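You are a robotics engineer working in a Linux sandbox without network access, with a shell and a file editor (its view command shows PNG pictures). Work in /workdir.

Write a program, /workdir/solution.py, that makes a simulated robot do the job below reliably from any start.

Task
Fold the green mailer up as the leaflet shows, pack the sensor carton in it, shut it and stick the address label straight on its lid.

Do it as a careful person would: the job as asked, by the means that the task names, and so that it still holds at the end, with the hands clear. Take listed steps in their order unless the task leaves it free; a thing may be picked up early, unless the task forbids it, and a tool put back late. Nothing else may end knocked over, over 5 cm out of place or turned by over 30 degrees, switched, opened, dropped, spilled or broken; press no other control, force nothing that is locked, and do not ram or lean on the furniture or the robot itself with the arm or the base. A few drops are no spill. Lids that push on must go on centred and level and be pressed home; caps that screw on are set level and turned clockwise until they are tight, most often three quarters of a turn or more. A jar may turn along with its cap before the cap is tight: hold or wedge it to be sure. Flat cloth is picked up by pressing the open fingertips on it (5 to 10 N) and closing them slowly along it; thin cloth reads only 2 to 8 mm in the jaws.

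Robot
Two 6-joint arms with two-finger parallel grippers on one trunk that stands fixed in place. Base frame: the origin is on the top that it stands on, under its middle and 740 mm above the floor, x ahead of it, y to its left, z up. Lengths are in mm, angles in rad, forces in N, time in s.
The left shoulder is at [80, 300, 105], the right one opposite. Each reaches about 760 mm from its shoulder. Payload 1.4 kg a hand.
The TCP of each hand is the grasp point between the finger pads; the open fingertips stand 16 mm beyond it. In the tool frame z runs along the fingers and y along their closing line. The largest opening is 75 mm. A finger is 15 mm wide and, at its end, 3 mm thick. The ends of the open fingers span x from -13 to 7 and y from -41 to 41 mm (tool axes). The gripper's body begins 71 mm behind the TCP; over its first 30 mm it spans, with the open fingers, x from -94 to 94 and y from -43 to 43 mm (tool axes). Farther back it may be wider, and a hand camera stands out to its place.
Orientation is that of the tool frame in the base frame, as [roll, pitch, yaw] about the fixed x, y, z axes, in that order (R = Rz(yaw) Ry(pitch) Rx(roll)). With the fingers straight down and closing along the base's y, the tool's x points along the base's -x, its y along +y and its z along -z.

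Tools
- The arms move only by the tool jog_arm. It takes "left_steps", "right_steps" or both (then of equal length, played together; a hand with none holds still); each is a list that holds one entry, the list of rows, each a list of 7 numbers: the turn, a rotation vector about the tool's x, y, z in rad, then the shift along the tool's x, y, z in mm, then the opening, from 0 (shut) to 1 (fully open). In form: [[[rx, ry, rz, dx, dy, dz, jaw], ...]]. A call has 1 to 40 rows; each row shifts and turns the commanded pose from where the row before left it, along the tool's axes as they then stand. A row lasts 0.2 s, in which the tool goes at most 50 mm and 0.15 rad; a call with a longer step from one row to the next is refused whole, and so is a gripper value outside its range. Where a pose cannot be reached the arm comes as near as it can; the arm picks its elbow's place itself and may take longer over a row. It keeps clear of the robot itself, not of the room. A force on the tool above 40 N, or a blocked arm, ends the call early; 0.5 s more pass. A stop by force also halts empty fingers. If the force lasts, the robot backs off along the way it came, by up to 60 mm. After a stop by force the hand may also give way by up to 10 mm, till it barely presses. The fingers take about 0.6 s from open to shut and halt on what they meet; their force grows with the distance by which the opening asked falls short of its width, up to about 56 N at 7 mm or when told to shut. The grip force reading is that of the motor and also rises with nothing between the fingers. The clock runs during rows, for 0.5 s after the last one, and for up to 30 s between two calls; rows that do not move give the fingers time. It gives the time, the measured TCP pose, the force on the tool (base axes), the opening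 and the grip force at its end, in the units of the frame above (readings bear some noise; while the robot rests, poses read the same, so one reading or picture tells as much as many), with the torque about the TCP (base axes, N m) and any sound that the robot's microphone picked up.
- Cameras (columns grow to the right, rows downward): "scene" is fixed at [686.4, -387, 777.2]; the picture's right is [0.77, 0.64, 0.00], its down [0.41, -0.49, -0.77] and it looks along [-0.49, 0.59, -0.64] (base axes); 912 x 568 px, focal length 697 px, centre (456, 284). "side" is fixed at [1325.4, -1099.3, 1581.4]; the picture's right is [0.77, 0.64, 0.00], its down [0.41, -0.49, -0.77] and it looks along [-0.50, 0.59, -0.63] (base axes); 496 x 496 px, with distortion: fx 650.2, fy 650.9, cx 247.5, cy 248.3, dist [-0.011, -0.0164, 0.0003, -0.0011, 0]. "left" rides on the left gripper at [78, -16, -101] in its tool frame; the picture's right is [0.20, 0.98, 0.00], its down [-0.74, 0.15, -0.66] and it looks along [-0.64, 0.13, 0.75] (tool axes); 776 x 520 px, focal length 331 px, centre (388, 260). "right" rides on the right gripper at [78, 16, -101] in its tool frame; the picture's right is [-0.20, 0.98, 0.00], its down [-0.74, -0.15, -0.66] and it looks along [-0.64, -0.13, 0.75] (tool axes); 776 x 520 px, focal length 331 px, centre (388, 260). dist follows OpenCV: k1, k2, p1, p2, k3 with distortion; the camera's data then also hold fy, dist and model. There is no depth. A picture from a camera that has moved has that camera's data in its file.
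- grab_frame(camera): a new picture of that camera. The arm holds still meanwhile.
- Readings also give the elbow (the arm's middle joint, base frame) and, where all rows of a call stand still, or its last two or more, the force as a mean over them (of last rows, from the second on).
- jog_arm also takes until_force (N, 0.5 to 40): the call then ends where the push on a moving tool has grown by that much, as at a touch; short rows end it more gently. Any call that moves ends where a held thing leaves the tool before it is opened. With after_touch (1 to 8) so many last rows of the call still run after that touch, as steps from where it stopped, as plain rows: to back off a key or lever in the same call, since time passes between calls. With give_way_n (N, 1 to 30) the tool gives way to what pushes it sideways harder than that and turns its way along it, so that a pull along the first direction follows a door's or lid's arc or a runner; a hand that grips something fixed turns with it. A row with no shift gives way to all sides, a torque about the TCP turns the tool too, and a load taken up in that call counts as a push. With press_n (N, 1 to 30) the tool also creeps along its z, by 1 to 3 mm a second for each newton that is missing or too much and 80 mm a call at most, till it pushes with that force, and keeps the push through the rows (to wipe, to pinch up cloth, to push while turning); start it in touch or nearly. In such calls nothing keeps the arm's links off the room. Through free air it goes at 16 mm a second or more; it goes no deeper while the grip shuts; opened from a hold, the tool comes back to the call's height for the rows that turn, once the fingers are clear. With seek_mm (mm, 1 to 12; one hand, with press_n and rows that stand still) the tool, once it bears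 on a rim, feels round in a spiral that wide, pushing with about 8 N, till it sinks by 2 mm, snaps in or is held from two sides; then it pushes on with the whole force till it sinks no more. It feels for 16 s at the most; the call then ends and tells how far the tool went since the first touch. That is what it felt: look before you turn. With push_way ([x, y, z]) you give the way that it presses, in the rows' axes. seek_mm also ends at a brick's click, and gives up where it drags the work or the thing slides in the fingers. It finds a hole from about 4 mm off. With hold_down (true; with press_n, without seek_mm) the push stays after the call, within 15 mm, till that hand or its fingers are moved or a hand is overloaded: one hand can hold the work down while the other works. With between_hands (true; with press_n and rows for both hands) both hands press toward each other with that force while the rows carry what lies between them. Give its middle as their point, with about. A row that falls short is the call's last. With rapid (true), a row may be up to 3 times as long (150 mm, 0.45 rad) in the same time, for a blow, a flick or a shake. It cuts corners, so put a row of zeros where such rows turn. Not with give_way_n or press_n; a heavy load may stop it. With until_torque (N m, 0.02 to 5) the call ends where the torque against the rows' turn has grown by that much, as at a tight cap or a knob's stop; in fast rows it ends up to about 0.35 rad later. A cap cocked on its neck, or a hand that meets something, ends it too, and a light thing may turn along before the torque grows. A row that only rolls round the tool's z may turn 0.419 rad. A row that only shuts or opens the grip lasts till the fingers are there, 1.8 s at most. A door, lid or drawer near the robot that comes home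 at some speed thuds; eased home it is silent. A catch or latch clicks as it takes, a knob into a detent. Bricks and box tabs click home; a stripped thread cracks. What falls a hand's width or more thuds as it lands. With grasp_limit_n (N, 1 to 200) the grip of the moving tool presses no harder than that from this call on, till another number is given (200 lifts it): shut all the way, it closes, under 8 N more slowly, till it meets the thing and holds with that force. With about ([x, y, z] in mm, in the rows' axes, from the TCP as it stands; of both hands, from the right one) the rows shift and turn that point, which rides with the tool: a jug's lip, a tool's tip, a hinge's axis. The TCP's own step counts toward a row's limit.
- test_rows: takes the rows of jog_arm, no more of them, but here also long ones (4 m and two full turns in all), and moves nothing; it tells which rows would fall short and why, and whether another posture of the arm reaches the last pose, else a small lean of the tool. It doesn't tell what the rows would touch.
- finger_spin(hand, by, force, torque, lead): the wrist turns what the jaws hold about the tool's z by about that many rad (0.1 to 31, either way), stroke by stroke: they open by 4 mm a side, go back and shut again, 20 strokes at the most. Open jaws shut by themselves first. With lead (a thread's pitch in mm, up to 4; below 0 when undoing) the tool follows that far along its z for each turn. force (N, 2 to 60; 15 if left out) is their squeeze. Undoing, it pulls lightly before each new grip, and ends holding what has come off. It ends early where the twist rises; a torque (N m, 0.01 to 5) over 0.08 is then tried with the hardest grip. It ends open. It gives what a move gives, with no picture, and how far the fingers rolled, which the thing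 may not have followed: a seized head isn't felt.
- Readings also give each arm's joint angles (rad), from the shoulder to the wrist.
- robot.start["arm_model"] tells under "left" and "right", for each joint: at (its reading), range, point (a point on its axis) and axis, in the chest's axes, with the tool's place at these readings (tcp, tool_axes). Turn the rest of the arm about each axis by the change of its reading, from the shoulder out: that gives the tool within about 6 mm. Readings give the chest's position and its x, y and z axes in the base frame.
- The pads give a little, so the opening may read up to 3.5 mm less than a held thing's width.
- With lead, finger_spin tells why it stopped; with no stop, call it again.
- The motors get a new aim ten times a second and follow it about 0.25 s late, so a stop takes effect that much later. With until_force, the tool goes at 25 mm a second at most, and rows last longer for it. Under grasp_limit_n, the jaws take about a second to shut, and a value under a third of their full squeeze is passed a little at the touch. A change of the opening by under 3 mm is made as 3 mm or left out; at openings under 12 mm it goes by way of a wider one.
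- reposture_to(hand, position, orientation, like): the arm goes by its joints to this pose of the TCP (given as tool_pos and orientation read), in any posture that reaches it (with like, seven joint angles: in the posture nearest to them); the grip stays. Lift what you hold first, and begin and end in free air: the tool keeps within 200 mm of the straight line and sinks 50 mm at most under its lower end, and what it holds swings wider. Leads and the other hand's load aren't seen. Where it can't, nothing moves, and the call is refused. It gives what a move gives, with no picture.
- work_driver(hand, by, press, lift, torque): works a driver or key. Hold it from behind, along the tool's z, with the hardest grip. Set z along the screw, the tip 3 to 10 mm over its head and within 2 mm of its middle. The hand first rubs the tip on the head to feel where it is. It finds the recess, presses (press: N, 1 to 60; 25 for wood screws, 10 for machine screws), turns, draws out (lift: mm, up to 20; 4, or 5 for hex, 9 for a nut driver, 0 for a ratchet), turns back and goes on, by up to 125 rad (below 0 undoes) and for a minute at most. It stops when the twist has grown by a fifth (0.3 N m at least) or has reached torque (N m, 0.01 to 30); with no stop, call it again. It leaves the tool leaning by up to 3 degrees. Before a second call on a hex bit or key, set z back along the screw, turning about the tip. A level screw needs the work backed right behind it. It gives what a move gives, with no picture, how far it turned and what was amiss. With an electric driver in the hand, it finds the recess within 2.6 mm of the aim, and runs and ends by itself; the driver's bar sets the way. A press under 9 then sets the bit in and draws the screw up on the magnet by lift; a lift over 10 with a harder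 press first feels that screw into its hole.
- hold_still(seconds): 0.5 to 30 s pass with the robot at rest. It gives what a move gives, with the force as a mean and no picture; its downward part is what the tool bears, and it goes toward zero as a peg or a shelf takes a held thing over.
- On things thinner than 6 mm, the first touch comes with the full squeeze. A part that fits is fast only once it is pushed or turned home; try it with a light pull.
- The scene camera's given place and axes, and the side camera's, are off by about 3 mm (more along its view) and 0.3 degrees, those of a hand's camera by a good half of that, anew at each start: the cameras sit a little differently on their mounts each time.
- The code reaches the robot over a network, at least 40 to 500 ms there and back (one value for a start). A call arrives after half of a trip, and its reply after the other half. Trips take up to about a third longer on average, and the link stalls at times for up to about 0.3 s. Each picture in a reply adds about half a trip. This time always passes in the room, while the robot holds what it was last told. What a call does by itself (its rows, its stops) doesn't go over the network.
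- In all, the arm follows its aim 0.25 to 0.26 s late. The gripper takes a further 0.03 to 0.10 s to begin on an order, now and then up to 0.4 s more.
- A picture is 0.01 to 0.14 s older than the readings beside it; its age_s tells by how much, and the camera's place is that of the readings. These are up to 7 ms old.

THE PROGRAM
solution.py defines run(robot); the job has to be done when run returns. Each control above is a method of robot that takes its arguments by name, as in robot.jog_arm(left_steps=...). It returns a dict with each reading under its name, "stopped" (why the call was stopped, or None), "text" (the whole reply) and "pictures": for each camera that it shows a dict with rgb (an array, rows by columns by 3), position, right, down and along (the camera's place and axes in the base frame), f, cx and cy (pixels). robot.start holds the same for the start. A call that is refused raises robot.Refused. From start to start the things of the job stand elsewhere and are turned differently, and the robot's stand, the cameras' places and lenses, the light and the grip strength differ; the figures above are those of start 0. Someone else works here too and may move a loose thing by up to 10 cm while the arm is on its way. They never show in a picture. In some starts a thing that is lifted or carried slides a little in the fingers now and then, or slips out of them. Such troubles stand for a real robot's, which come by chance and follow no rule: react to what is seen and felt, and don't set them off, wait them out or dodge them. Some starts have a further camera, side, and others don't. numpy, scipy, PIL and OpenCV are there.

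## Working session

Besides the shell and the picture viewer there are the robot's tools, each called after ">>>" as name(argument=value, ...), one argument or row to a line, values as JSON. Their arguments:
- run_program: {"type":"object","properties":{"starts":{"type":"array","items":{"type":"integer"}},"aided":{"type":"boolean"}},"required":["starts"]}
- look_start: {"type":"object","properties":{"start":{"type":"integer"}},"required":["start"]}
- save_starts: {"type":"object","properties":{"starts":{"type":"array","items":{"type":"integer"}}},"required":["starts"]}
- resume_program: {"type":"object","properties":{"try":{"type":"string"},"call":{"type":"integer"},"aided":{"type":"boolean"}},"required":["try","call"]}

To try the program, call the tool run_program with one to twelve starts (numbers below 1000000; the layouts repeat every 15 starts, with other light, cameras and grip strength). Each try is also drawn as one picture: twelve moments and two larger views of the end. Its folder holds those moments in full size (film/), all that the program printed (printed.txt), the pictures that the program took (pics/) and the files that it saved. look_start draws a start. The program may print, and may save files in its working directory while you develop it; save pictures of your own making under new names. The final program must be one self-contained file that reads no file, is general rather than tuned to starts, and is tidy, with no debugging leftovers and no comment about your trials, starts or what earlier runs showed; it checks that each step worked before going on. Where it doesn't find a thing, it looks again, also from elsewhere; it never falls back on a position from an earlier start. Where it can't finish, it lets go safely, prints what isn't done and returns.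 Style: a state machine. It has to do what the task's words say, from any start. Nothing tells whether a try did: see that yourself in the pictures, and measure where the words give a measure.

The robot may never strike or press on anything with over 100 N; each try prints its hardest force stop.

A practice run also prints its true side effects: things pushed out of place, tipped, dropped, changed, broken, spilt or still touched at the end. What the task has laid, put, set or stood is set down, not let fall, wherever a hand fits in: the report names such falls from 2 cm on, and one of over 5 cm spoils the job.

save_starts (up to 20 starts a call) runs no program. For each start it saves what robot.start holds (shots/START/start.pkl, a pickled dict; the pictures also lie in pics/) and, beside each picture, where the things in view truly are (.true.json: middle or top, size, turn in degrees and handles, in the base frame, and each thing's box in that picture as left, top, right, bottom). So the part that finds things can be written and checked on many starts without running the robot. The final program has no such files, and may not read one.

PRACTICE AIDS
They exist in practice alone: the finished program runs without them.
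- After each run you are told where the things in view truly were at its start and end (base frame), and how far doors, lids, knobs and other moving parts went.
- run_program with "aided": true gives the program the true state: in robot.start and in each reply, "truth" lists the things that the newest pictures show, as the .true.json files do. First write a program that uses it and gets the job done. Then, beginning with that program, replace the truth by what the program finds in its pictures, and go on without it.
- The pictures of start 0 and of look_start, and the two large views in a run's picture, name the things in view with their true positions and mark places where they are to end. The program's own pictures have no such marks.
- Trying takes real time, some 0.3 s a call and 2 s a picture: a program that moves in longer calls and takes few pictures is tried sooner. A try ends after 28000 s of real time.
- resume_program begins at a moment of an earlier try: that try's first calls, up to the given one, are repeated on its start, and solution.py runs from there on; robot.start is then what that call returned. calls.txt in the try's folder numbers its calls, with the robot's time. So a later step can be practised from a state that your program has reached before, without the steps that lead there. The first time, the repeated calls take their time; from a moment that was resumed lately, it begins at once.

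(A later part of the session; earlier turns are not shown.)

```bash
cd /workdir; sed -n 40,520p solution.py
```

```text
def cross(a, b):
    return vec(a[1] * b[2] - a[2] * b[1], a[2] * b[0] - a[0] * b[2], a[0] * b[1] - a[1] * b[0])


def rotv(v):
    return cv2.Rodrigues(np.asarray(v, float))[0]


def logv(R):
    return Rotation.from_matrix(R).as_rotvec()


def rot(axis, degrees):
    return rotv(np.asarray(axis, float) * np.radians(degrees))


def frame(p=(0, 0, 0), R=np.eye(3), blank=np.eye(4)):
    T = blank.copy()
    T[:3, :3], T[:3, 3] = R, p
    return T


def inv(T):
    return frame(-T[:3, :3].T @ T[:3, 3], T[:3, :3].T)


def apply(T, points):
    return np.asarray(points, float) @ T[:3, :3].T + T[:3, 3]


def turn_about(point, axis, degrees):
    R = rot(axis, degrees)
    return frame(point - R @ point, R)


def blend(A, B, t):
    R = A[:3, :3] @ rotv(t * logv(A[:3, :3].T @ B[:3, :3]))
    return frame(A[:3, 3] * (1 - t) + B[:3, 3] * t, R)


def orthonormal(M):
    u, _, vt = np.linalg.svd(M)
    return u @ vt


def attitude(along, camera_side):
    """Tool axes with the fingers pointing `along` and the camera toward `camera_side`."""
    z = unit(along)
    x = unit(camera_side - z * (z @ camera_side))
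    return np.array([x, cross(z, x), z]).T


def aimed(heading, pitch, roll):
    """Tool axes with the fingers toward `heading`, `pitch` under the level; the camera is on top at roll 0."""
    return rot(Z, heading) @ rot(Y, 90 + pitch) @ rot(Z, 180 + roll)


def placed(point, R, tool_point):
    """The tool pose with axes R that puts `tool_point` (tool frame) at `point`."""
    return frame(np.asarray(point, float) - R @ np.asarray(tool_point, float), R)


def cuboid(xs, ys, zs):
    return np.array([(x, y, z) for x in xs for y in ys for z in zs], float)


def block(low, high):
    """Points all over the walls and the top of an upright block."""
    grid = cuboid(*(np.linspace(a, b, int((b - a) / 12) + 2) for a, b in zip(low, high)))
    return grid[np.isclose(grid, high).any(1) | np.isclose(grid, low)[:, :2].any(1)]


# ---------------------------------------------------------------- the arms

JOINTS = [0, 1, 3, 4, 5, 6]
SERVO_STIFFNESS = vec(80, 80, 80, 10, 10, 10)  # N m / rad
TIP = vec(-3, 0, 16)                           # middle of the fingertips, tool frame
BALL = np.array([unit(p) for p in cuboid((-1, 0, 1), (-1, 0, 1), (-1, 0, 1)) if p.any()])


class Arm:
    """Kinematics of one arm, in terms of its readings."""

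    def __init__(self, start, hand):
        model, chest = start["arm_model"][hand], vec(*start["chest position"])
        self.home = np.array(model["at"])[JOINTS]
        self.limits = np.array(model["range"])[JOINTS]
        self.points = np.array(model["point"])[JOINTS] + chest
        self.axes = np.array([unit(a) for a in np.array(model["axis"])[JOINTS]])
        self.tool = frame(model["tcp"] + chest, orthonormal(np.array(model["tool_axes"]).T))
        self.camera_y = -18 if hand == LEFT else 18
        self.parts = {}
        self.limits[1, 0] = -0.9    # the upper arm doesn't lean far back
        self.limits[2] = 0.35, 2.8  # the elbow is neither straight nor folded onto the arm
        wrist = self.points[5] + self.axes[5] * ((self.points[4] - self.points[5]) @ self.axes[5])
        self.wrist = apply(inv(self.tool), wrist)
        self.radial, self.across = np.cross(self.axes[1], Z), np.cross(self.axes[5], self.axes[4])
        self.plane = [self.flat(point) for point in (*self.points[1:4], wrist)]

    def chain(self, q):
        """The tool pose, and a point on and the direction of each joint's axis."""
        T, points, axes = np.eye(4), [], []
        for p, a, d in zip(self.points, self.axes, q - self.home):
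            points.append(apply(T, p))
            axes.append(T[:3, :3] @ a)
            R = rotv(a * d)
            T = T @ frame(p - R @ p, R)
        return T @ self.tool, np.array(points), np.array(axes)

    def pose(self, q):
        return self.chain(q)[0]

    def jacobian(self, q):
        T, points, axes = self.chain(q)
        return T, np.vstack([np.cross(axes, T[:3, 3] - points).T, axes.T])

    def flat(self, point):
        """A place in the arm's plane at its home readings, as reach + 1j * height."""
        return (point - self.points[0]) @ self.radial + 1j * point[2]

    def solve(self, T):
        """The joint angles for pose T, stops aside; toward a pose that is too far the arm is stretched."""
        wrist = apply(T, self.wrist) - self.points[0]
        swing = np.angle((wrist[0] + 1j * wrist[1]) / (self.radial[0] + 1j * self.radial[1]))
        R = rotv(-swing * Z) @ T[:3, :3] @ self.tool[:3, :3].T
        now, home = R @ self.axes[5], self.axes[5]
        yaw = np.arcsin(home @ self.axes[1]) - np.arcsin(np.clip(now @ self.axes[1], -1, 1))
        yaw *= np.sign(self.across @ self.axes[1])
        pitch = -np.angle((now @ self.radial + 1j * now[2]) / (home @ self.radial + 1j * home[2]))
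        shoulder, elbow, knuckle, rest = self.plane
        goal = (np.hypot(*wrist[:2]) + 1j * (wrist[2] + self.points[0][2])
                - (rest - knuckle) * np.exp(-1j * pitch) - shoulder)
        upper, fore = elbow - shoulder, knuckle - elbow
        cosine = (abs(goal) ** 2 + abs(upper) ** 2 - abs(fore) ** 2) / (2 * abs(goal) * abs(upper))
        raised = goal / abs(goal) * abs(upper) * np.exp(1j * np.arccos(np.clip(cosine, -1, 0.997)))
        first, second = -np.angle(raised / upper), -np.angle((goal - raised) / fore)
        rolled = (rotv(pitch * self.axes[1]) @ rotv(yaw * self.axes[4])).T @ R @ self.axes[4]
        roll = np.arctan2(rolled @ self.across, rolled @ self.axes[4])
        turns = vec(swing * self.axes[0][2], first, second - first, pitch - second, yaw, roll)
        middle = self.limits.mean(1)
        return middle + (self.home + turns - middle + np.pi) % (2 * np.pi) - np.pi

    def margin(self, q):
        """The least distance of the joints from their stops, and of the elbow from being stretched."""
        return min(*(q - self.limits[:, 0]), *(self.limits[:, 1] - q), q[2] - 0.5)

    def weight_torques(self, q):
        """Rough torques (N m) that the arm's own weight puts on its joints."""
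        T, P, axes = self.chain(q)
        places = np.array([(P[1] + P[2]) / 2, (P[2] + P[3]) / 2, P[3], P[4], P[5], apply(T, (-44, 0, -90))])
        masses, borne_by = vec(1.4, 1.0, 0.4, 0.4, 0.4, 0.7), vec(1, 2, 3, 3, 4, 5)
        borne = masses * (borne_by >= np.arange(6)[:, None])
        levers = borne @ places - borne.sum(1)[:, None] * P
        return 9.8e-3 * (levers[:, 0] * axes[:, 1] - levers[:, 1] * axes[:, 0])

    def hand_parts(self, gap):
        """The convex bodies (tool frame) that cover the two fingers, the rail, the motor and the camera."""
        gap = round(gap)
        if gap not in self.parts:
            tip = np.array([(4, 0, 16), (-9, 0, 16), (4, 3, 16), (-9, 3, 16), (5, 0, -17), (-40, 0, -17),
                            (5, 8, -17), (-40, 8, -17)], float) + (0, gap / 2, 0)
            root = np.array([(5, 0, -17), (-40, 0, -17), (5, 8, -17), (-40, 8, -17), (5, -2, -52), (5, 27, -42),
                             (-108, -2, -52), (-108, 34, -44)], float) + (0, gap / 2, 0)
            half, mirror = max(56, gap / 2 + 45), (1, -1, 1)
            self.parts[gap] = [Body(points) for points in (
                tip, tip * mirror, root, root * mirror, cuboid((-100, 5), (-half, half), (-82, -50)),
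                cuboid((-76, -16), (-30, 30), (-215, -82)), cuboid((-16, 80), (-24, 24), (-124, -108)),
                BALL * 22 + (86, self.camera_y, -111))]
        return self.parts[gap]

    def links(self, joint_points, joint_axes):
        """The foot, the links and the wrist's motor as capsules: two ends and a radius each."""
        P = joint_points
        return [(P[0] * (1, 1, 0) + 30 * Z, P[1], 52), (P[1], P[2], 48), (P[2], P[3], 68), (P[3], P[5], 48),
                (P[4], P[4] + 28 * joint_axes[4], 38)]


class Body:
    """A convex body."""

    def __init__(self, points):
        hull = ConvexHull(points)
        self.corners, self.planes = points[hull.vertices], np.unique(hull.equations.round(4), axis=0)
        pairs = self.corners[:, None], self.corners[None]
        spots = np.vstack([(pairs[0] * t + pairs[1] * (1 - t)).reshape(-1, 3) for t in (0, 0.2, 0.4)])
        self.cloud = np.vstack([self.corners, spots[np.unique((spots / 16).round(), axis=0, return_index=True)[1]]])

    def distance(self, points):
        return (points @ self.planes[:, :3].T + self.planes[:, 3]).max(1).min()


def capsule_distance(points, a, b, radius):
    along = np.clip((points - a) @ (b - a) / ((b - a) @ (b - a)), 0, 1)
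    return np.linalg.norm(points - a - along[:, None] * (b - a), axis=1).min() - radius


# ---------------------------------------------------------------- the mailer
# Mailer frame: origin on the table under the middle of the base, x toward the front wall, z up.
# Sides are named by the sign of y.

CARD = 3.0
HALF_DEPTH, HALF_WIDTH = 56.5, 88.0
WALL = 58.0
SIDES = (1, -1)


class Panel:
    """One stiff panel of the blank; it folds upward about its crease."""

    def __init__(self, parent, crease, outward, corners, cut):
        self.parent = parent
        self.crease = vec(*crease, CARD / 2)
        self.outward = vec(*outward, 0)
        self.axis = np.cross(self.outward, Z)
        self.corners = np.array(corners, float)
        self.length = ((self.corners - crease) @ outward).max()
        self.stiffness = 0.031 * np.ptp(self.corners @ self.axis[:2])  # N mm / degree
        hull = cv2.convexHull(self.corners.astype(np.float32))[:, 0].astype(float)
        edges = np.roll(hull, -1, 0) - hull
        inward = np.c_[-edges[:, 1], edges[:, 0]] / np.linalg.norm(edges, axis=1)[:, None]
        self.fence = inward, (inward * hull).sum(1)
        low, high = hull.min(0), hull.max(0)
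        grid = cuboid(np.arange(low[0], high[0], 12), np.arange(low[1], high[1], 12), [0])[:, :2]
        rim = [a + e * t for a, e in zip(hull, edges) for t in np.arange(0, 1, 7 / np.linalg.norm(e))]
        cloud = np.vstack([grid[self.depth_inside(grid) > 4], rim])
        self.cloud = np.c_[cloud, np.full(len(cloud), CARD / 2)]
        self.faces = [np.c_[hull, np.full(len(hull), z)] for z in (0, CARD)]
        self.slab = np.vstack(self.faces)
        cuts, outline = self.along([np.array(line, float) for line in cut]), self.along([np.vstack([hull, hull[0]])])
        if len(cuts):
            outline = outline[cKDTree(cuts[:, :3]).query(outline[:, :3])[0] > 4]
        self.spots, self.normals = np.hsplit(np.vstack([cuts, outline]), 2)
        self.cut = np.arange(len(self.spots)) < len(cuts)

    def along(self, lines):
        """Spots on these lines of the panel's rim, each followed by its outward normal."""
        rows = [np.zeros((0, 6))]
        for a, b in (pair for line in lines for pair in zip(line, line[1:])):
            count, normal = int(np.linalg.norm(b - a) / 4), unit((b - a)[::-1] * (1, -1))
            normal *= np.sign(normal @ (a - self.corners.mean(0)))
            rows += [np.r_[a + (b - a) * (i + 0.5) / count, 0, normal, 0] for i in range(count)]
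        return np.vstack(rows)

    def depth_inside(self, xy):
        return (xy @ self.fence[0].T - self.fence[1]).min(-1)


def make_panels():
    def both(half):
        return half + [(u, -v) for u, v in half[::-1]]

    def each(*lines):
        return [[(u, s * v) for u, v in line] for line in lines for s in SIDES]

    tuck = [(-225, 73.3), (-258, 72.6), (-267.4, 69.2), (-273.2, 63), (-276.5, 55)]
    panels = {
        "base": Panel(None, (0, 0), (1, 0), both([(-56.5, 88), (56.5, 88)]),
                      each([(19, 80.0), (41, 80.0)], [(-19, 80.0), (-41, 80.0)])),
        "front": Panel("base", (56.5, 0), (1, 0), both([(56.5, 85), (114.5, 85)]),
                       each([(114.5, 12), (114.5, 84)])),
        "back": Panel("base", (-56.5, 0), (-1, 0), both([(-56.5, 85), (-115, 85)]), []),
        "lid": Panel("back", (-115, 0), (-1, 0), both([(-115, 77), (-225, 77)]), []),
        "tuck": Panel("lid", (-225, 0), (-1, 0), both(tuck), [both(tuck)]),
    }
    for s in SIDES:
        def side(points):
            return [(u, s * v) for u, v in points]

        for wall, f in (("front", 1), ("back", -1)):
            ear = side([(f * u, v) for u, v in
                        [(112.5, 85), (111, 113), (97, 138), (63.5, 138), (60.5, 135), (60, 85)]])
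            panels[wall + " ear", s] = Panel(wall, (0, s * 85), (0, s), ear, [ear])
        outer = side([(58.2, 88), (58.2, 146.4), (-58.2, 146.4), (-58.2, 88)])
        panels["outer", s] = Panel("base", (0, s * 88), (0, s), outer, [outer[:2], outer[2:]])
        panels["top", s] = Panel(("outer", s), (0, s * 146.4), (0, s),
                                 side([(54, 146.4), (54, 153), (-54, 153), (-54, 146.4)]), [])
        inner = side([(54, 153), (51.1, 209.6), (-51.1, 209.6), (-54, 153)])
        panels["inner", s] = Panel(("top", s), (0, s * 153), (0, s), inner,
                                   [side([(54, 153), (51.1, 209.6), (41, 209.6)]), side([(19, 209.6), (-19, 209.6)]),
                                    side([(-41, 209.6), (-51.1, 209.6), (-54, 153)])])
        wing = side([(-218.3, 77), (-201.3, 126.7), (-164, 126.7), (-155, 121.5), (-142.6, 113), (-128.8, 101),
                     (-118.6, 85.3), (-117, 77)])
        panels["wing", s] = Panel("lid", (0, s * 77), (0, s), wing, [wing[:-1]])
    return panels


PANELS = make_panels()
CREASES = list(PANELS)[1:]


def hangs_on(name, crease):
    return name is not None and (name == crease or hangs_on(PANELS[name].parent, crease))


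CARRIES = {crease: np.array([hangs_on(name, crease) for name in PANELS]) for crease in CREASES}


def panel_frames(base, angles):
    """For each panel the motion that takes it from the flat blank to where it is."""
    frames = {"base": base}
    for name in CREASES:
        panel = PANELS[name]
        frames[name] = frames[panel.parent] @ turn_about(panel.crease, panel.axis, angles[name])
    return frames


def panels_hit(frames, eye, points):
    """For each panel, how far along the rays from `eye` (1 = at `points`) it is met; inf for a miss."""
    hits = []
    for name, T in frames.items():
        start, rays = apply(inv(T), eye), T[:3, :3].T @ (points - eye).T
        face = CARD if start[2] > CARD / 2 else 0.0
        t = (face - start[2]) / np.where(np.abs(rays[2]) < 1e-9, 1e-9, rays[2])
        inward, limits = PANELS[name].fence
        inside = (inward @ (start[:2, None] + rays[:2] * t) > limits[:, None]).all(0)
        hits.append(np.where(inside & (t > 0), t, np.inf))
    return np.array(hits)


# ---------------------------------------------------------------- pictures

AREA = 60.0  # mm2 of wrong colour that weigh as much as a slight surprise
MAST = [(vec(-5, 0, 60), vec(-200, 0, 680), 26), (vec(0, 0, 0), 60 * Z, 52)]


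class View:
    """A picture with the readings that belong to it."""

    def __init__(self, camera, picture, readings):
        self.camera, self.readings, self.rgb = camera, readings, picture["rgb"]
        self.f, self.centre = picture["f"], vec(picture["cx"], picture["cy"]) - 0.5
        self.given = frame(picture["position"],
                           orthonormal(np.column_stack([picture[k] for k in ("right", "down", "along")])))
        self.pose = self.given
        self.smooth = cv2.GaussianBlur(self.rgb.astype(np.float32), (0, 0), 0.8)
        r, g, b = np.moveaxis(self.smooth, 2, 0)
        self.excess = np.minimum(g - r, 4 * (g - b) + 0.4 * g)
        self.green = self.excess / (g + r + 20)
        self.murky = ((g < 50) & (np.abs(self.green - 0.03) < 0.06)).astype(np.uint8)  # may be green in deep shade
        self.hidden, self.shrink = np.zeros(self.green.shape, np.uint8), 4 if camera in HANDS else 2

    def project(self, points):
        local = apply(inv(self.pose), points)
        return self.centre + self.f * local[..., :2] / np.maximum(local[..., 2:], 1e-3)

    def rays(self, pixels):
        flat = (np.asarray(pixels, float) - self.centre) / self.f
        return np.concatenate([flat, np.ones(flat.shape[:-1] + (1,))], -1) @ self.pose[:3, :3].T

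    def on_level(self, pixels, height):
        rays = self.rays(pixels)
        return self.pose[:3, 3] + rays * ((height - self.pose[2, 3]) / rays[..., 2:])

    def inside(self, pixels, border=3):
        size = vec(*self.green.shape[::-1])
        return ((pixels > border) & (pixels < size - 1 - border)).all(-1)

    def sample(self, image, pixels):
        return map_coordinates(image, [pixels[..., 1], pixels[..., 0]], order=1, mode="nearest")

    def free(self, pixels):
        return self.inside(pixels) & (self.sample(self.hidden, pixels) == 0)

    def cover(self, hulls, shrink=1):
        """The mask of what convex bodies cover, `shrink` times smaller than the picture."""
        mask, back = np.zeros(self.green[::shrink, ::shrink].shape, np.uint8), inv(self.pose)
        for hull in hulls:
            local = apply(back, hull)
            ahead = local[:, 2] > 12
            if not ahead.all():
                near, local = local[~ahead], local[ahead]
                share = (local[:, None, 2:] - 12) / (local[:, None, 2:] - near[:, 2:])
                local = np.vstack([local, (local[:, None] * (1 - share) + near * share).reshape(-1, 3)])
            if len(local):
                pixels = (self.centre + self.f * local[:, :2] / local[:, 2:]) * 8 / shrink
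                cv2.fillConvexPoly(mask, cv2.convexHull(pixels.astype(np.int32)), 1, shift=3)
        return mask

    def hide(self, hulls):
        self.hidden = cv2.dilate(self.cover(hulls), np.ones((7, 7), np.uint8))
        evidence = np.clip((self.green - 0.07) / 0.04, np.where(self.hidden | self.murky, 0, -1), 1)
        distance = 140 if self.camera in HANDS else np.linalg.norm(self.pose[:3, 3] - 300 * X)
        self.evidence = evidence[::self.shrink, ::self.shrink] * (self.shrink * distance / self.f) ** 2

    def silhouette(self, frames):
        return self.cover([apply(T, PANELS[name].slab) for name, T in frames.items()])

    def overlap(self, frames):
        eye = self.pose[:3, 3]
        faces = [apply(T, PANELS[name].faces[int((eye - T[:3, 3]) @ T[:3, 2] > CARD / 2)])
                 for name, T in frames.items()]
        return (self.evidence * self.cover(faces, self.shrink)).sum()

    def from_above(self, xs, ys, height, image):
        """`image` laid out on a level plane (rows by x, columns by y), and where that is really seen."""
        grid = np.stack([*np.meshgrid(xs, ys, indexing="ij"), np.full((len(xs), len(ys)), height)], -1)
        pixels = self.project(grid).astype(np.float32)
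        return cv2.remap(image, pixels[..., 0], pixels[..., 1], cv2.INTER_LINEAR), self.free(pixels)

    def green_ends(self, pixels, normals, reach):
        """How far along each normal the green ends, nearest first; nan where it doesn't within reach."""
        steps = np.arange(-np.ceil(reach.max()) - 4, np.ceil(reach.max()) + 4.1, 1.0)
        line = pixels[:, None] + normals[:, None] * steps[:, None]
        excess, green, free = self.sample(self.excess, line), self.sample(self.green, line), self.free(line)
        fall = excess[:, 1:-3] - excess[:, 3:-1]
        before, peak, after = fall[:, :-2], fall[:, 1:-1], fall[:, 2:]
        within = green[:, :-6]
        beyond = np.minimum(np.minimum(green[:, 4:-2], green[:, 5:-1]), green[:, 6:])
        good = ((peak >= before) & (peak > after) & (peak > 0.2 * excess[:, :-6]) & (within > 0.05)
                & (beyond < 0.5 * within) & free[:, :-6] & free[:, 6:])
        where = steps[3:-3] + 0.5 * (before - after) / np.minimum(before - 2 * peak + after, -1e-6)
        distance = np.where(good & (np.abs(where) < reach[:, None]), np.abs(where), np.inf)
        nearest = distance.argmin(1)[:, None]
        return np.where(np.isfinite(distance.min(1)), np.take_along_axis(where, nearest, 1)[:, 0], np.nan)


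def find_table_edge(views):
    """How far ahead the table ends: where all views show a change of colour along a line across the robot's front."""
    xs, ys = np.arange(250, 600, 2.0), np.arange(-450, 650, 5.0)
    scores = np.zeros(len(xs))
    for view in views:
        colours, seen = view.from_above(xs, ys, 0, np.log(view.smooth + 15))
        seen &= view.from_above(xs, ys, 0, view.green)[0] < 0.04
        for i in range(10, len(xs) - 10):
            usable = seen[i - 10:i + 11].all(0)
            if usable.sum() > 15:
                scores[i] += min(np.linalg.norm(np.median(colours[i - k, usable] - colours[i + k, usable], 0))
                                 for k in (2, 5, 10))
    return xs[scores.argmax()]


def climb(score, start, sizes, scale=(1, 1, 1)):
    """Improve two shifts and a turn by steps of the given sizes."""
    for size in sizes:
        for steps in (cuboid((0, -1, 1), (0, -1, 1), [0]), cuboid([0], [0], (0, -1, 1))):
            start = max(start + size * steps * scale, key=score)
    return start


def level(place, height=0.0):
    return frame((*place[:2], height), rot(Z, place[2]))


def read_pose(readings, hand):
    return frame(readings[hand + "_tool_pos"],
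                 Rotation.from_euler("xyz", readings[hand + "_orientation"]).as_matrix())


def read_joints(readings, hand):
    return np.array(readings[hand + "_joint angles"])[JOINTS]


class Tracker:
    """One Gaussian estimate of the arms' and cameras' errors and of the mailer's place and folds.

    Each picture updates it by fitting the cut edges of the mailer's panels to where the green ends.
    """

    def __init__(self, arms):
        self.arms, self.slots, mean, spread = arms, {}, [], []

        def add(name, sigmas, values=0.0):
            self.slots[name] = slice(len(mean), len(mean) + len(sigmas))
            mean.extend(np.broadcast_to(values, len(sigmas)))
            spread.extend(sigmas)

        for hand in HANDS:
            add((hand, "zero"), [0.012, 0.012, 0.012, 0.04, 0.04, 0.04])
            add((hand, "flex"), [1e-6, 0.002, 0.002, 0.006, 0.006, 1e-6], [0, 0.001, 0.001, 0.012, 0.012, 0])
            add((hand, "stand"), [5, 5, 2.5])
            add((hand, "mount"), [1.0, 1.0, 1.3, 0.003, 0.003, 0.003])
        add(("scene", "mount"), [4, 4, 7, 0.007, 0.007, 0.007])
        add(("scene", "jitter"), [1e-3] * 6)
        add("base", [30, 30, 10])
        for name in CREASES:
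            add(name, [0.2])
        for hand in HANDS:
            add((hand, "jitter"), [1e-3] * 6)
        self.x, self.P = np.array(mean, float), np.diag(np.square(spread))
```

```bash
cd /workdir; sed -n 521,1010p solution.py
```

```text
        self.mailer = np.arange(self.slots["base"].start, self.slots[CREASES[-1]].stop)
        self.fixed, self.matched = set(), np.zeros((0, 2), int)

    def __getitem__(self, name):
        return self.x[self.slots[name]]

    def reset(self, name, value, sigma):
        slot = self.slots[name]
        self.x[slot] = value
        self.P[slot, :] = self.P[:, slot] = 0
        self.P[slot, slot] = np.diag(np.broadcast_to(np.square(sigma), len(self[name])))

    def loosen(self, name, sigma):
        slot = self.slots[name]
        self.P[slot, slot] += np.diag(np.broadcast_to(np.square(sigma), len(self[name])))

    def angle(self, name):
        return self[name][0]

    def base(self):
        return level(self["base"])

    def frames(self):
        return panel_frames(self.base(), {name: self.angle(name) for name in CREASES})

    def joint_errors(self, hand, q):
        return self[hand, "zero"] + self[hand, "flex"] * self.arms[hand].weight_torques(q)

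    def true_joints(self, readings, hand):
        q = self.arms[hand].solve(read_pose(readings, hand))
        return q + self.joint_errors(hand, q)

    def true_pose(self, readings, hand):
        return frame(self[hand, "stand"]) @ self.arms[hand].pose(self.true_joints(readings, hand))

    def true_chain(self, hand, q):
        """Like Arm.chain, but where the arm truly is at joint readings q."""
        tool, points, axes = self.arms[hand].chain(q + self.joint_errors(hand, q))
        return frame(self[hand, "stand"]) @ tool, points + self[hand, "stand"], axes

    def joints_for(self, hand, T):
        """The joint readings at which the tool truly has pose T, stops aside."""
        q = self.arms[hand].solve(frame(-self[hand, "stand"]) @ T)
        return q - self.joint_errors(hand, q)

    def locate(self, view):
        """Set the view's camera pose; give how it moves (shift, turn about the origin) with the state."""
        twists = np.zeros((6, len(self.x)))
        camera, pose = view.camera, view.given
        if camera in HANDS:
            q = self.true_joints(view.readings, camera)
            tool, points, axes = self.arms[camera].chain(q)
            pose = frame(self[camera, "stand"]) @ tool @ inv(read_pose(view.readings, camera)) @ pose
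            joints = np.vstack([np.cross(points, axes).T, axes.T])
            twists[:, self.slots[camera, "zero"]] = joints
            twists[:, self.slots[camera, "flex"]] = joints * self.arms[camera].weight_torques(q)
            twists[:3, self.slots[camera, "stand"]] = np.eye(3)
        for name in ((camera, "mount"), (camera, "jitter")):
            pose = pose @ frame(self[name][:3], rotv(self[name][3:]))
            R = pose[:3, :3]
            twists[:, self.slots[name]] = np.block([[R, np.cross(pose[:3, 3], R.T).T], [np.zeros((3, 3)), R]])
        view.pose = pose
        return twists

    def hide_robot(self, view, things=()):
        hulls = list(things)
        capsules = list(MAST)
        for hand, arm in self.arms.items():
            tool, points, axes = arm.chain(self.true_joints(view.readings, hand))
            stand = self[hand, "stand"]
            parts, links = arm.hand_parts(view.readings[hand + "_finger_gap"]), arm.links(points + stand, axes)
            if hand == view.camera:
                parts, links = parts[:5], links[:2]
            hulls += [apply(tool, part.corners) + stand for part in parts]
            capsules += links
        view.hide(hulls + [np.vstack([a + BALL * r, b + BALL * r]) for a, b, r in capsules])

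    def edges(self, view):
        """Where green should end, at cut edges and at the outline: pixels, normals, slopes by the state, panels."""
        twists, frames, eye = self.locate(view), self.frames(), view.pose[:3, 3]
        parts = []
        for i, (name, panel) in enumerate(PANELS.items()):
            T = frames[name]
            face = CARD if apply(inv(T), eye)[2] > CARD / 2 else 0.0
            parts.append((apply(T, panel.spots + face * Z), apply(T, panel.spots + (CARD - face) * Z),
                          panel.normals @ T[:3, :3].T, np.cross(panel.normals, Z) @ T[:3, :3].T,
                          np.full(len(panel.spots), i), panel.cut))
        spots, behind, outs, alongs, owners, cut = map(np.concatenate, zip(*parts))
        pixels = view.project(spots)
        tangents = view.project(spots + alongs * 0.1) - pixels
        normals = tangents[:, ::-1] * (1, -1) / (np.linalg.norm(tangents, axis=1)[:, None] + 1e-9)
        spread = ((view.project(spots + outs * 0.1) - pixels) * normals).sum(1) * 10
        normals *= np.where(spread < 0, -1, 1)[:, None]
        rim_width = ((view.project(behind) - pixels) * normals).sum(1)
        spots = np.where((~cut & (rim_width > 0))[:, None], behind, spots)
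        pixels, local = view.project(spots), apply(inv(view.pose), spots)
        clear = view.sample(view.silhouette(frames), pixels + 2.5 * normals) == 0
        keep = (view.free(pixels) & (local[:, 2] > 25) & (np.abs(spread) > 0.15 * view.f / local[:, 2])
                & (clear | cut & (rim_width > 1.5)) & (view.sample(view.murky, pixels - 4 * normals) == 0))
        for offset in (-3, 0, 4):
            hits = panels_hit(frames, eye, eye + view.rays((pixels + offset * normals)[keep]) * local[keep, 2:])
            hits[owners[keep], np.arange(keep.sum())] = np.inf
            unhidden = hits.min(0) > 1 + (4 if offset > 0 else -1) / local[keep, 2]
            keep[keep] = unhidden | ~cut[keep] & (offset <= 0)
        spots, pixels, normals, local, owners = (a[keep] for a in (spots, pixels, normals, local, owners))
        pull = np.c_[normals, -(normals * local[:, :2]).sum(1) / local[:, 2]] * view.f / local[:, 2:]
        pull = pull @ view.pose[:3, :3].T
        wrench = np.c_[pull, np.cross(spots, pull)]
        slopes = -wrench @ twists

        def turning(point, axis):
            return np.radians(wrench @ np.r_[cross(point, axis), axis])

        slopes[:, self.slots["base"]] = np.c_[pull[:, :2], turning(frames["base"][:3, 3], Z)]
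        for name, moved in CARRIES.items():
            T, panel = frames[name], PANELS[name]
            slopes[:, self.slots[name].start] = moved[owners] * turning(apply(T, panel.crease), T[:3, :3] @ panel.axis)
        return pixels, normals, slopes, owners, np.hypot(1, 1.0 * ~cut[keep] * view.f / local[:, 2])

    def fit(self, views, prior, spread):
        """Pull the state onto the edges in the views; give the information gained and which edges match."""
        stiffness = np.linalg.inv(spread)
        for share in (1, 1, 0.7, 0.5, 0.35, 0.22, 0.12, 0.05, 0, 0):
            information, pull, matched = stiffness.copy(), stiffness @ (prior - self.x), []
            for view in views:
                pixels, normals, slopes, owners, blur = self.edges(view)
                if len(pixels):
                    reach = np.clip(share * 2.5 * np.sqrt(((slopes @ spread) * slopes).sum(1)), 0, 70) + 3.5 * blur
                    misses = view.green_ends(pixels, normals, reach)
                    miss = np.nan_to_num(misses)
                    variance = 2.2 * blur ** 2 + reach ** 2 / 36
                    weights = np.isfinite(misses) / (1 + (3.5 * miss / reach) ** 2) / variance
                    information += slopes.T @ (slopes * weights[:, None])
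                    pull += slopes.T @ (weights * miss)
                    matched.append(np.c_[owners, np.abs(np.nan_to_num(misses, nan=99)) < 1.8 * blur])
            self.x = self.x + np.linalg.solve(information, pull)
        return information, np.vstack([np.zeros((0, 2), int), *matched])

    def overlap(self, views):
        """By how many mm2 the mailer, as estimated, covers more green than other colours."""
        frames = self.frames()
        return sum(view.overlap(frames) for view in views)

    def oddness(self, prior):
        """How unlikely the mailer's state is; a big surprise counts for little more than a small one."""
        misses = (self.x - prior)[self.mailer]
        return (1.5 * np.log1p(misses ** 2 / np.diag(self.P)[self.mailer] / 2) + np.abs(misses) / 12).sum()

    def search(self, views, prior):
        """Shift, turn and fold the estimate by trial until it covers the green."""
        def score(name, value):
            self[name][:] = value
            return self.overlap(views) / AREA - self.oddness(prior)

        for view in views:
            self.locate(view)
        for sizes in ((40, 40, 20, 10, 5), (8, 4, 2)):
            self["base"][:] = climb(partial(score, "base"), self["base"].copy(), sizes, (1, 1, 0.3))
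            for name in CREASES:
                angle = self.angle(name)
                if name not in self.fixed:
                    self[name][0] = max(angle, prior[self.slots[name]][0], angle - 4, angle + 4, *range(-10, 111, 10),
                                        key=partial(score, name))

    def scan(self, views, name):
        """Turn one crease to where most edges are found."""
        def score(angle):
            self[name][0], total = angle, 0.0
            for view in views:
                pixels, normals, slopes, _, blur = self.edges(view)
                if len(pixels):
                    reach = 1.8 * blur + 2 * np.abs(slopes[:, self.slots[name].start])
                    total += (np.isfinite(view.green_ends(pixels, normals, reach)) - 0.5).sum() / 2
            return total + self.overlap(views) / AREA

        self[name][0] = max(range(-8, 111, 4), key=score)

    def settle(self, views, prior):
        """Fit from the present state on; give its score, the state, the information and the edges that match."""
        surprise = np.zeros(len(prior))
        surprise[self.mailer] = (self.x - prior)[self.mailer]
        surprised = np.abs(surprise) > 2 * np.sqrt(np.diag(self.P))
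        information, matched = self.fit(views, prior + surprise * surprised, self.P + np.diag(surprised * 36.0))
        others = np.delete(np.arange(len(prior)), self.mailer)
        drift = (self.x - prior)[others]
        score = (self.overlap(views) / AREA + (matched[:, 1] - 0.4).sum() / 2 - self.oddness(prior)
                 - drift @ np.linalg.solve(self.P[np.ix_(others, others)], drift) / 2)
        return score, self.x.copy(), information, matched

    def beats(self, views, folds):
        """Whether the estimate fits the views clearly better than it would with these other folds."""
        prior = self.x.copy()
        score, self.x = self.settle(views, prior)[0], prior.copy()
        for name, angle in folds.items():
            self[name][0] = angle
        rival, self.x = self.settle(views, self.x.copy())[0], prior
        return score > rival + 14

    def prepare(self, view, things=()):
        """Place a new view, and mask the robot and other convex things in it."""
        self.reset((view.camera, "jitter"), 0, [0.5, 0.5, 0.5, 0.002, 0.002, 0.002] if view.camera in HANDS
                   else [0.3, 0.3, 0.3, 0.0003, 0.0003, 0.0003])
        self.locate(view)
        self.hide_robot(view, things)
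        return view

    def update(self, views):
        """Take views in. Gives the share of the mailer's edges that were found, or 0 if they were too few."""
        for name in set(CREASES) - self.fixed:
            self.loosen(name, 2.5 if abs(self.angle(name)) > 5 else 0.5)
        prior, random, scanned = self.x.copy(), np.random.default_rng(0), {"base", *self.fixed}
        best = self.settle(views, prior)
        for attempt in range(7):
            self.x, (owners, found) = best[1].copy(), best[3].T
            wanting = dict(zip(PANELS, np.bincount(owners, 0.55 - found, len(PANELS))))
            worst = max(wanting, key=lambda name: wanting[name] * (name not in scanned))
            if attempt < 2 and (attempt == 0 or (found - 0.8).sum() < 0):
                self.x = best[1].copy() if attempt else prior.copy()
                self.search(views, prior)
            elif worst not in scanned and wanting[worst] > 2.5 and (found - 0.5).sum() > 0:
                self.scan(views, worst)
                scanned.add(worst)
            elif (found - 0.7).sum() < 0:
                self.x += np.linalg.cholesky(self.P) @ random.standard_normal(len(prior))
            else:
                continue
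            best = max(best, self.settle(views, prior), key=lambda result: result[0])
        _, self.x, information, self.matched = best
        share = self.matched[:, 1].mean() if self.matched[:, 1].sum() >= 20 else 0.0
        if share > 0.6:
            P = np.linalg.inv(information)
            self.P = (P + P.T) / 2
        else:
            self.x, share = prior, 0.0
        for view in views:
            self.locate(view)
        return share


def find_blank(view):
    """The likeliest place of the flat blank on the table, if any, and whether that is sure."""
    cell, half = 5.0, 60
    xs, ys = np.arange(-250, 800, cell), np.arange(-700, 900, cell)
    green, seen = view.from_above(xs, ys, CARD, view.green)
    evidence = np.where(seen, np.where(green > 0.06, 1, -0.6), 0).astype(np.float32)
    fits = []
    for yaw in range(-180, 180, 3):
        shape = np.zeros((2 * half + 1, 2 * half + 1), np.float32)
        for panel in PANELS.values():
            corners = (panel.corners @ rot(Z, yaw)[:2, :2].T / cell + half)[:, ::-1]
            cv2.fillConvexPoly(shape, np.round(corners * 16).astype(np.int32), 1, shift=4)
        scores = cv2.matchTemplate(evidence, shape, cv2.TM_CCORR) / shape.sum()
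        i, j = np.unravel_index(scores.argmax(), scores.shape)
        fits.append((scores[i, j], xs[i + half], ys[j + half], yaw))
    share, *place = max(fits)
    return (vec(*place) if share > 0.12 else None), share > 0.35


# ---------------------------------------------------------------- the carton and the label
# Carton frame: origin under its middle, x along it.
# Label frame: origin in its middle, x toward the end that juts over the feeder, z out of the printed face.

CARTON = vec(115, 56, 32)
CARTON_CORNERS = cuboid((-0.5, 0.5), (-0.5, 0.5), (0, 1)) * CARTON
LABEL = vec(94, 62)
LABEL_CORNERS = cuboid(*np.outer(LABEL, (-0.5, 0.5)), [0])
LABEL_HEIGHT = 75.0
FEEDER = vec(-98, -57, -LABEL_HEIGHT), vec(20, 57, 0)  # opposite corners, label frame


def plain_colours(view):
    """From -1 to 1: how much a view is white, grey or blue rather than wood or green card; and how light it is."""
    r, g, b = np.moveaxis(view.smooth + 8, 2, 0)
    wood = (r > 110) & (b < 0.72 * r)
    tint, light = np.median(np.r_[(b / r)[wood], [0.6] * 500]), np.median(np.r_[g[wood], [140] * 500])
    plain = np.minimum((b / r - 1.2 * tint) / 0.05, (0.07 - view.green) / 0.03)
    return np.clip(plain, -1, 1), np.clip(np.log(g / light / 0.9) / 0.2, -1, 1)


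def carton_colours(view):
    """Where a view is blue; and, from -1 to 1, how much it is like the carton."""
    r, g, b = np.moveaxis(view.smooth + 8, 2, 0)
    blue = (b > 1.15 * r) & (b > 1.08 * g) & ((b > 1.6 * r) & (b > 45) | (b > 125) & (view.hidden == 0))
    unsure = (view.hidden > 0) | (r + g + b < 190) & (view.green < 0.07)
    return blue, np.where(blue, 1, np.where(unsure, 0, plain_colours(view)[0]))


def fit_carton(view, carton_at, seeds):
    """Fit three numbers, that `carton_at` makes a frame of, to the carton in a view; and whether it is well seen."""
    like = carton_colours(view)[1][::2, ::2]

    def covered(numbers, corners=CARTON_CORNERS):
        return view.cover([apply(carton_at(numbers), corners)], 2) > 0

    def score(numbers):
        return like[covered(numbers)].sum()

    best = max((climb(score, seed, (12, 12, 8, 8, 6, 4)) for seed in seeds), key=score)
    best = climb(score, best, (4, 3, 2, 2, 1, 1, 0.5))
    top, around = like[covered(best, CARTON_CORNERS[1::2])], like[covered(best, CARTON_CORNERS * 1.25) > covered(best)]
    in_view = view.inside(view.project(apply(carton_at(best), CARTON_CORNERS * (0.6, 1, 1)))).all()
    return best, in_view and (top > 0).mean() > 0.7 and (around > 0).mean() < 0.3


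def find_carton(view):
    """The likeliest place of the carton on the table, if any, and whether that is sure."""
    grid = cuboid(np.arange(-60, 560, 5), np.arange(-650, 650, 5), [CARTON[2]])
    pixels = view.project(grid)
    spots = grid[(view.sample(1.0 * carton_colours(view)[0], pixels) > 0.5) & view.inside(pixels), :2]
    if len(spots) < 8:
        return None, False
    middle = spots[cKDTree(spots).query_ball_point(spots, 40, return_length=True).argmax()]
    middle = spots[np.linalg.norm(spots - middle, axis=1) < CARTON[0]].mean(0)
    return fit_carton(view, level, [vec(*middle, yaw) for yaw in range(0, 180, 20)])


def label_rim(inset, reach=LABEL[0]):
    """Spots `inset` mm inside the label's rim, up to `reach` mm from its printed end, and their normals."""
    (a, b), end = LABEL / 2 - inset, LABEL[0] / 2
    rows = [(-a, y, 0, -1, 0, 0) for y in np.arange(-26, 27, 2)]
    rows += [(x, s * b, 0, 0, s, 0) for x in np.arange(4 - end, reach - end - 3, 2) for s in SIDES]
    return np.hsplit(np.array(rows, float), 2)


def find_label(view):
    """The likeliest place and height of the white label on its dark feeder, if any, and whether that is sure."""
    plain, light = plain_colours(view)
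    white, dark = (np.where(view.hidden, 0, np.minimum(plain, s * light)).astype(np.float32) for s in SIDES)
    xs, ys = np.arange(-100, 560, 4.0), np.arange(-800, 800, 4.0)
    (whites, seen), (darks, _) = (view.from_above(xs, ys, LABEL_HEIGHT, image) for image in (white, dark))
    whites, darks = (cv2.blur(1.0 * (image > 0) * seen, (11, 11)) for image in (whites, darks))
    nearby = cv2.blur(darks, (25, 25))
    likely = whites * np.minimum(nearby, 0.4) * (cv2.blur(whites, (41, 41)) < 0.25)
    peaks = np.argwhere((likely > 0.08) & (likely == cv2.dilate(likely, np.ones((25, 25)))))
    peaks = sorted(peaks, key=lambda peak: -likely[tuple(peak)])[:4]

    def parts(place):
        label, feeder = (view.cover([apply(level(place, LABEL_HEIGHT), corners)], 2)
                         for corners in (LABEL_CORNERS, cuboid(*zip(*FEEDER))))
        return white[::2, ::2][label > 0], dark[::2, ::2][feeder > label]

    def score(place):
        label, feeder = parts(place)
        return 2 * (label + 0.3).sum() + feeder.sum()

    def matching(place):
        return min((part > 0).sum() / ((part != 0).sum() + 1) for part in parts(place))

    def contrasts(place, height, width):
        inside, outside = (view.project(apply(level(place, height), label_rim(inset, 58)[0]))
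                           for inset in (width, -width))
        return (view.sample(shade, inside) - view.sample(shade, outside)) * (view.free(inside) & view.free(outside))

    def on_rim(place, height):
        place = vec(*view.on_level(view.project(vec(*place[:2], LABEL_HEIGHT)), height)[:2], place[2])
        for width, sizes in ((4, (4, 2)), (2, (2, 1)), (0.8, (1, 0.5, 0.25))):
            place = climb(lambda trial: contrasts(trial, height, width).mean(), place, sizes)
        return place, height

    def fitted(rough):
        steep = unit(view.pose[:3, 3] - (*rough[:2], LABEL_HEIGHT))[2] > sin(45)
        errors = range(-15, 16, 2) if view.camera in HANDS and steep else [0]
        place, height = max((on_rim(rough, LABEL_HEIGHT + error) for error in errors),
                            key=lambda fit: contrasts(*fit, 0.8).mean())
        rim = contrasts(place, height, 2.5)
        share = (rim > 0.6).sum() / max((rim != 0).sum(), 0.85 * len(rim))
        sure = matching(rough) > 0.5 and share > 0.87 and (steep or view.camera not in HANDS)
        return sure, share, vec(*place, height)

    shade = np.log(view.smooth.min(2) + 12)
    places = [max((climb(score, vec(xs[i], ys[j], yaw), (16, 12, 8, 8, 4)) for yaw in range(-180, 180, 45)), key=score)
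              for i, j in peaks]
    sure, share, place = max((fitted(place) for place in places if matching(place) > 0.4),
                             key=lambda fit: fit[:2], default=(False, 0, None))
    return (place if share > 0.4 else None), sure


def fit_label(view, label_at, reach):
    """Fit three numbers, that `label_at` makes a frame of, to a white label over the lid; and whether one is there."""
    def contrasts(numbers, width):
        inside, outside = (view.project(apply(label_at(numbers), label_rim(inset, reach)[0]))
                           for inset in (width, -width))
        contrast = np.clip(view.sample(whiteness, inside) - view.sample(whiteness, outside), -1, 1)
        return contrast * (view.free(inside) & view.free(outside))

    whiteness = np.log(view.smooth.min(2) + 12) - np.clip(view.green / 0.14, 0, 1) / 2
    fits = []
    for numbers in cuboid((0,), (0, -12, 12), (0, -12, 12)):
        for width, sizes in ((7, (8, 6, 4)), (4, (4, 2)), (2, (2, 1)), (0.8, (1, 0.5, 0.25))):
            numbers = climb(lambda trial: contrasts(trial, width).mean(), numbers, sizes)
        fits.append(((contrasts(numbers, 2) > 0.45).mean(), contrasts(numbers, 0.8).mean(), numbers))
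    share, _, numbers = max(fits, key=lambda fit: fit[0] + fit[1])
    return numbers, share > 0.6


# ---------------------------------------------------------------- moving

class Failed(Exception):
    """A step did not work."""


class Crowded(Failed):
    """The robot wants more room between its arms."""


class Step:
    """A true pose of the tool, its opening, and what it is to exert there (N at `point`, N mm).

    For planning it also tells how the mailer will then stand and which panels may be touched.
    """

    def __init__(self, pose, gap=0.0, force=(0, 0, 0), point=TIP, torque=(0, 0, 0), frames=None, touch=()):
        self.pose, self.gap, self.frames, self.touch = pose, gap, frames, touch
        self.force, self.point, self.torque, self.beside = force, point, torque, None

    def wrench(self):
        return np.r_[self.force, cross(self.pose[:3, :3] @ self.point, self.force) + self.torque]


def paired(steps):
    """The steps that the two hands make at the same time."""
    for hand in HANDS:
        steps[hand].beside = steps[opposite(hand)]
    return steps


class Obstacles:
    """What one arm has to keep clear of."""

    def __init__(self, cell, hand, frames=None, other=None, skip=()):
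        self.cell, self.hand, self.arm = cell, hand, cell.arms[hand]
        frames = cell.tracker.frames() if frames is None else frames
        clouds = [apply(frames[name], panel.cloud) for name, panel in PANELS.items() if name not in skip]
        clouds += [cloud for name, cloud in cell.things.items() if name not in skip]
        self.cloud = np.vstack(clouds)
        name = opposite(hand)
        q, gap = other or (cell.where(name) if name in cell.holding else (cell.parking[name], 0))
        tool, points, axes = cell.tracker.true_chain(name, q)
        self.other_links = cell.arms[name].links(points, axes)
        self.other_hand = apply(tool, np.vstack([part.cloud for part in cell.arms[name].hand_parts(gap)]))

    def over_table(self, points):
        return np.maximum(points[..., 2] - self.cell.floor, points[..., 0] - self.cell.table_edge - 5).min()

    def clearances(self, q, gap):
        """Room (mm) of the fingertips to the things, of the rest of the arm to them, and to the robot."""
        tool, points, axes = self.cell.tracker.true_chain(self.hand, q)
        parts, links = self.arm.hand_parts(gap), self.arm.links(points, axes)
        local = apply(inv(tool), self.cloud)
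        local = np.vstack([local[np.abs(local + 90 * Z).max(1) < 170], 999 * Z])
        rooms = [min(part.distance(local) - CARD / 2, self.over_table(apply(tool, part.cloud))) for part in parts]
        rooms += [min(capsule_distance(self.cloud, *link), self.over_table(link[1]) - link[2]) for link in links[1:]]
        corners = apply(tool, np.vstack([part.corners for part in parts[2:]]))
        spine = np.vstack([a + (b - a) * np.linspace(0, 1, 7)[:, None] for a, b, _ in links[2:4]])
        local = apply(inv(tool), self.other_hand)
        other = [part.distance(local) for part in parts]
        other += [capsule_distance(self.other_hand, *link) for link in links[2:]]
        other += [capsule_distance(corners, *link) for link in self.other_links]
        other += [capsule_distance(spine, *link) - 50 for link in self.other_links]
        own = [capsule_distance(corners, *capsule) for capsule in MAST + links[:2]]
        own += [capsule_distance(spine, *capsule) - 50 for capsule in MAST]
        own += [(points[5] - points[0]) @ cross(axes[1], Z) - 60, corners[:, 0].min() + 50]
        own += [np.hypot(max(0, points[2][0] + 90), max(0, 450 - abs(points[2][1]))) - 55]  # furniture by the table
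        return min(rooms[:2]), min(rooms[2:]), min(min(own) - 5, (min(other) - self.cell.berth) / 2.5)

    def room(self, q, gap):
        return min(self.clearances(q, gap))

    def route(self, start, goal, gap, wanted=18.0):
        """Joint waypoints from start to goal that keep clear, by growing a tree from each end."""
        reach = vec(400, 400, 350, 220, 220, 110)
        ends = [(q, min(wanted, self.room(q, gap) - 1)) for q in (start, goal)]

        def length(a, b):
            return np.linalg.norm((a - b) * reach, axis=-1)

        def clear_up_to(a, b, widening=0.12):
            last, count = a, int(length(a, b) / 14) + 1
            for q in a + (b - a) * (np.arange(1, count + 1) / count)[:, None]:
                need = min([wanted] + [least + widening * length(q, end) for end, least in ends])
                if self.room(q, gap) < need:
                    return last, False
                last = q
            return b, True

        def shortened(way):
            result, at = [], 0
            while at < len(way) - 1:
                at = next((i for i in range(len(way) - 1, at + 1, -1) if clear_up_to(way[at], way[i])[1]), at + 1)
                result.append(way[at])
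```

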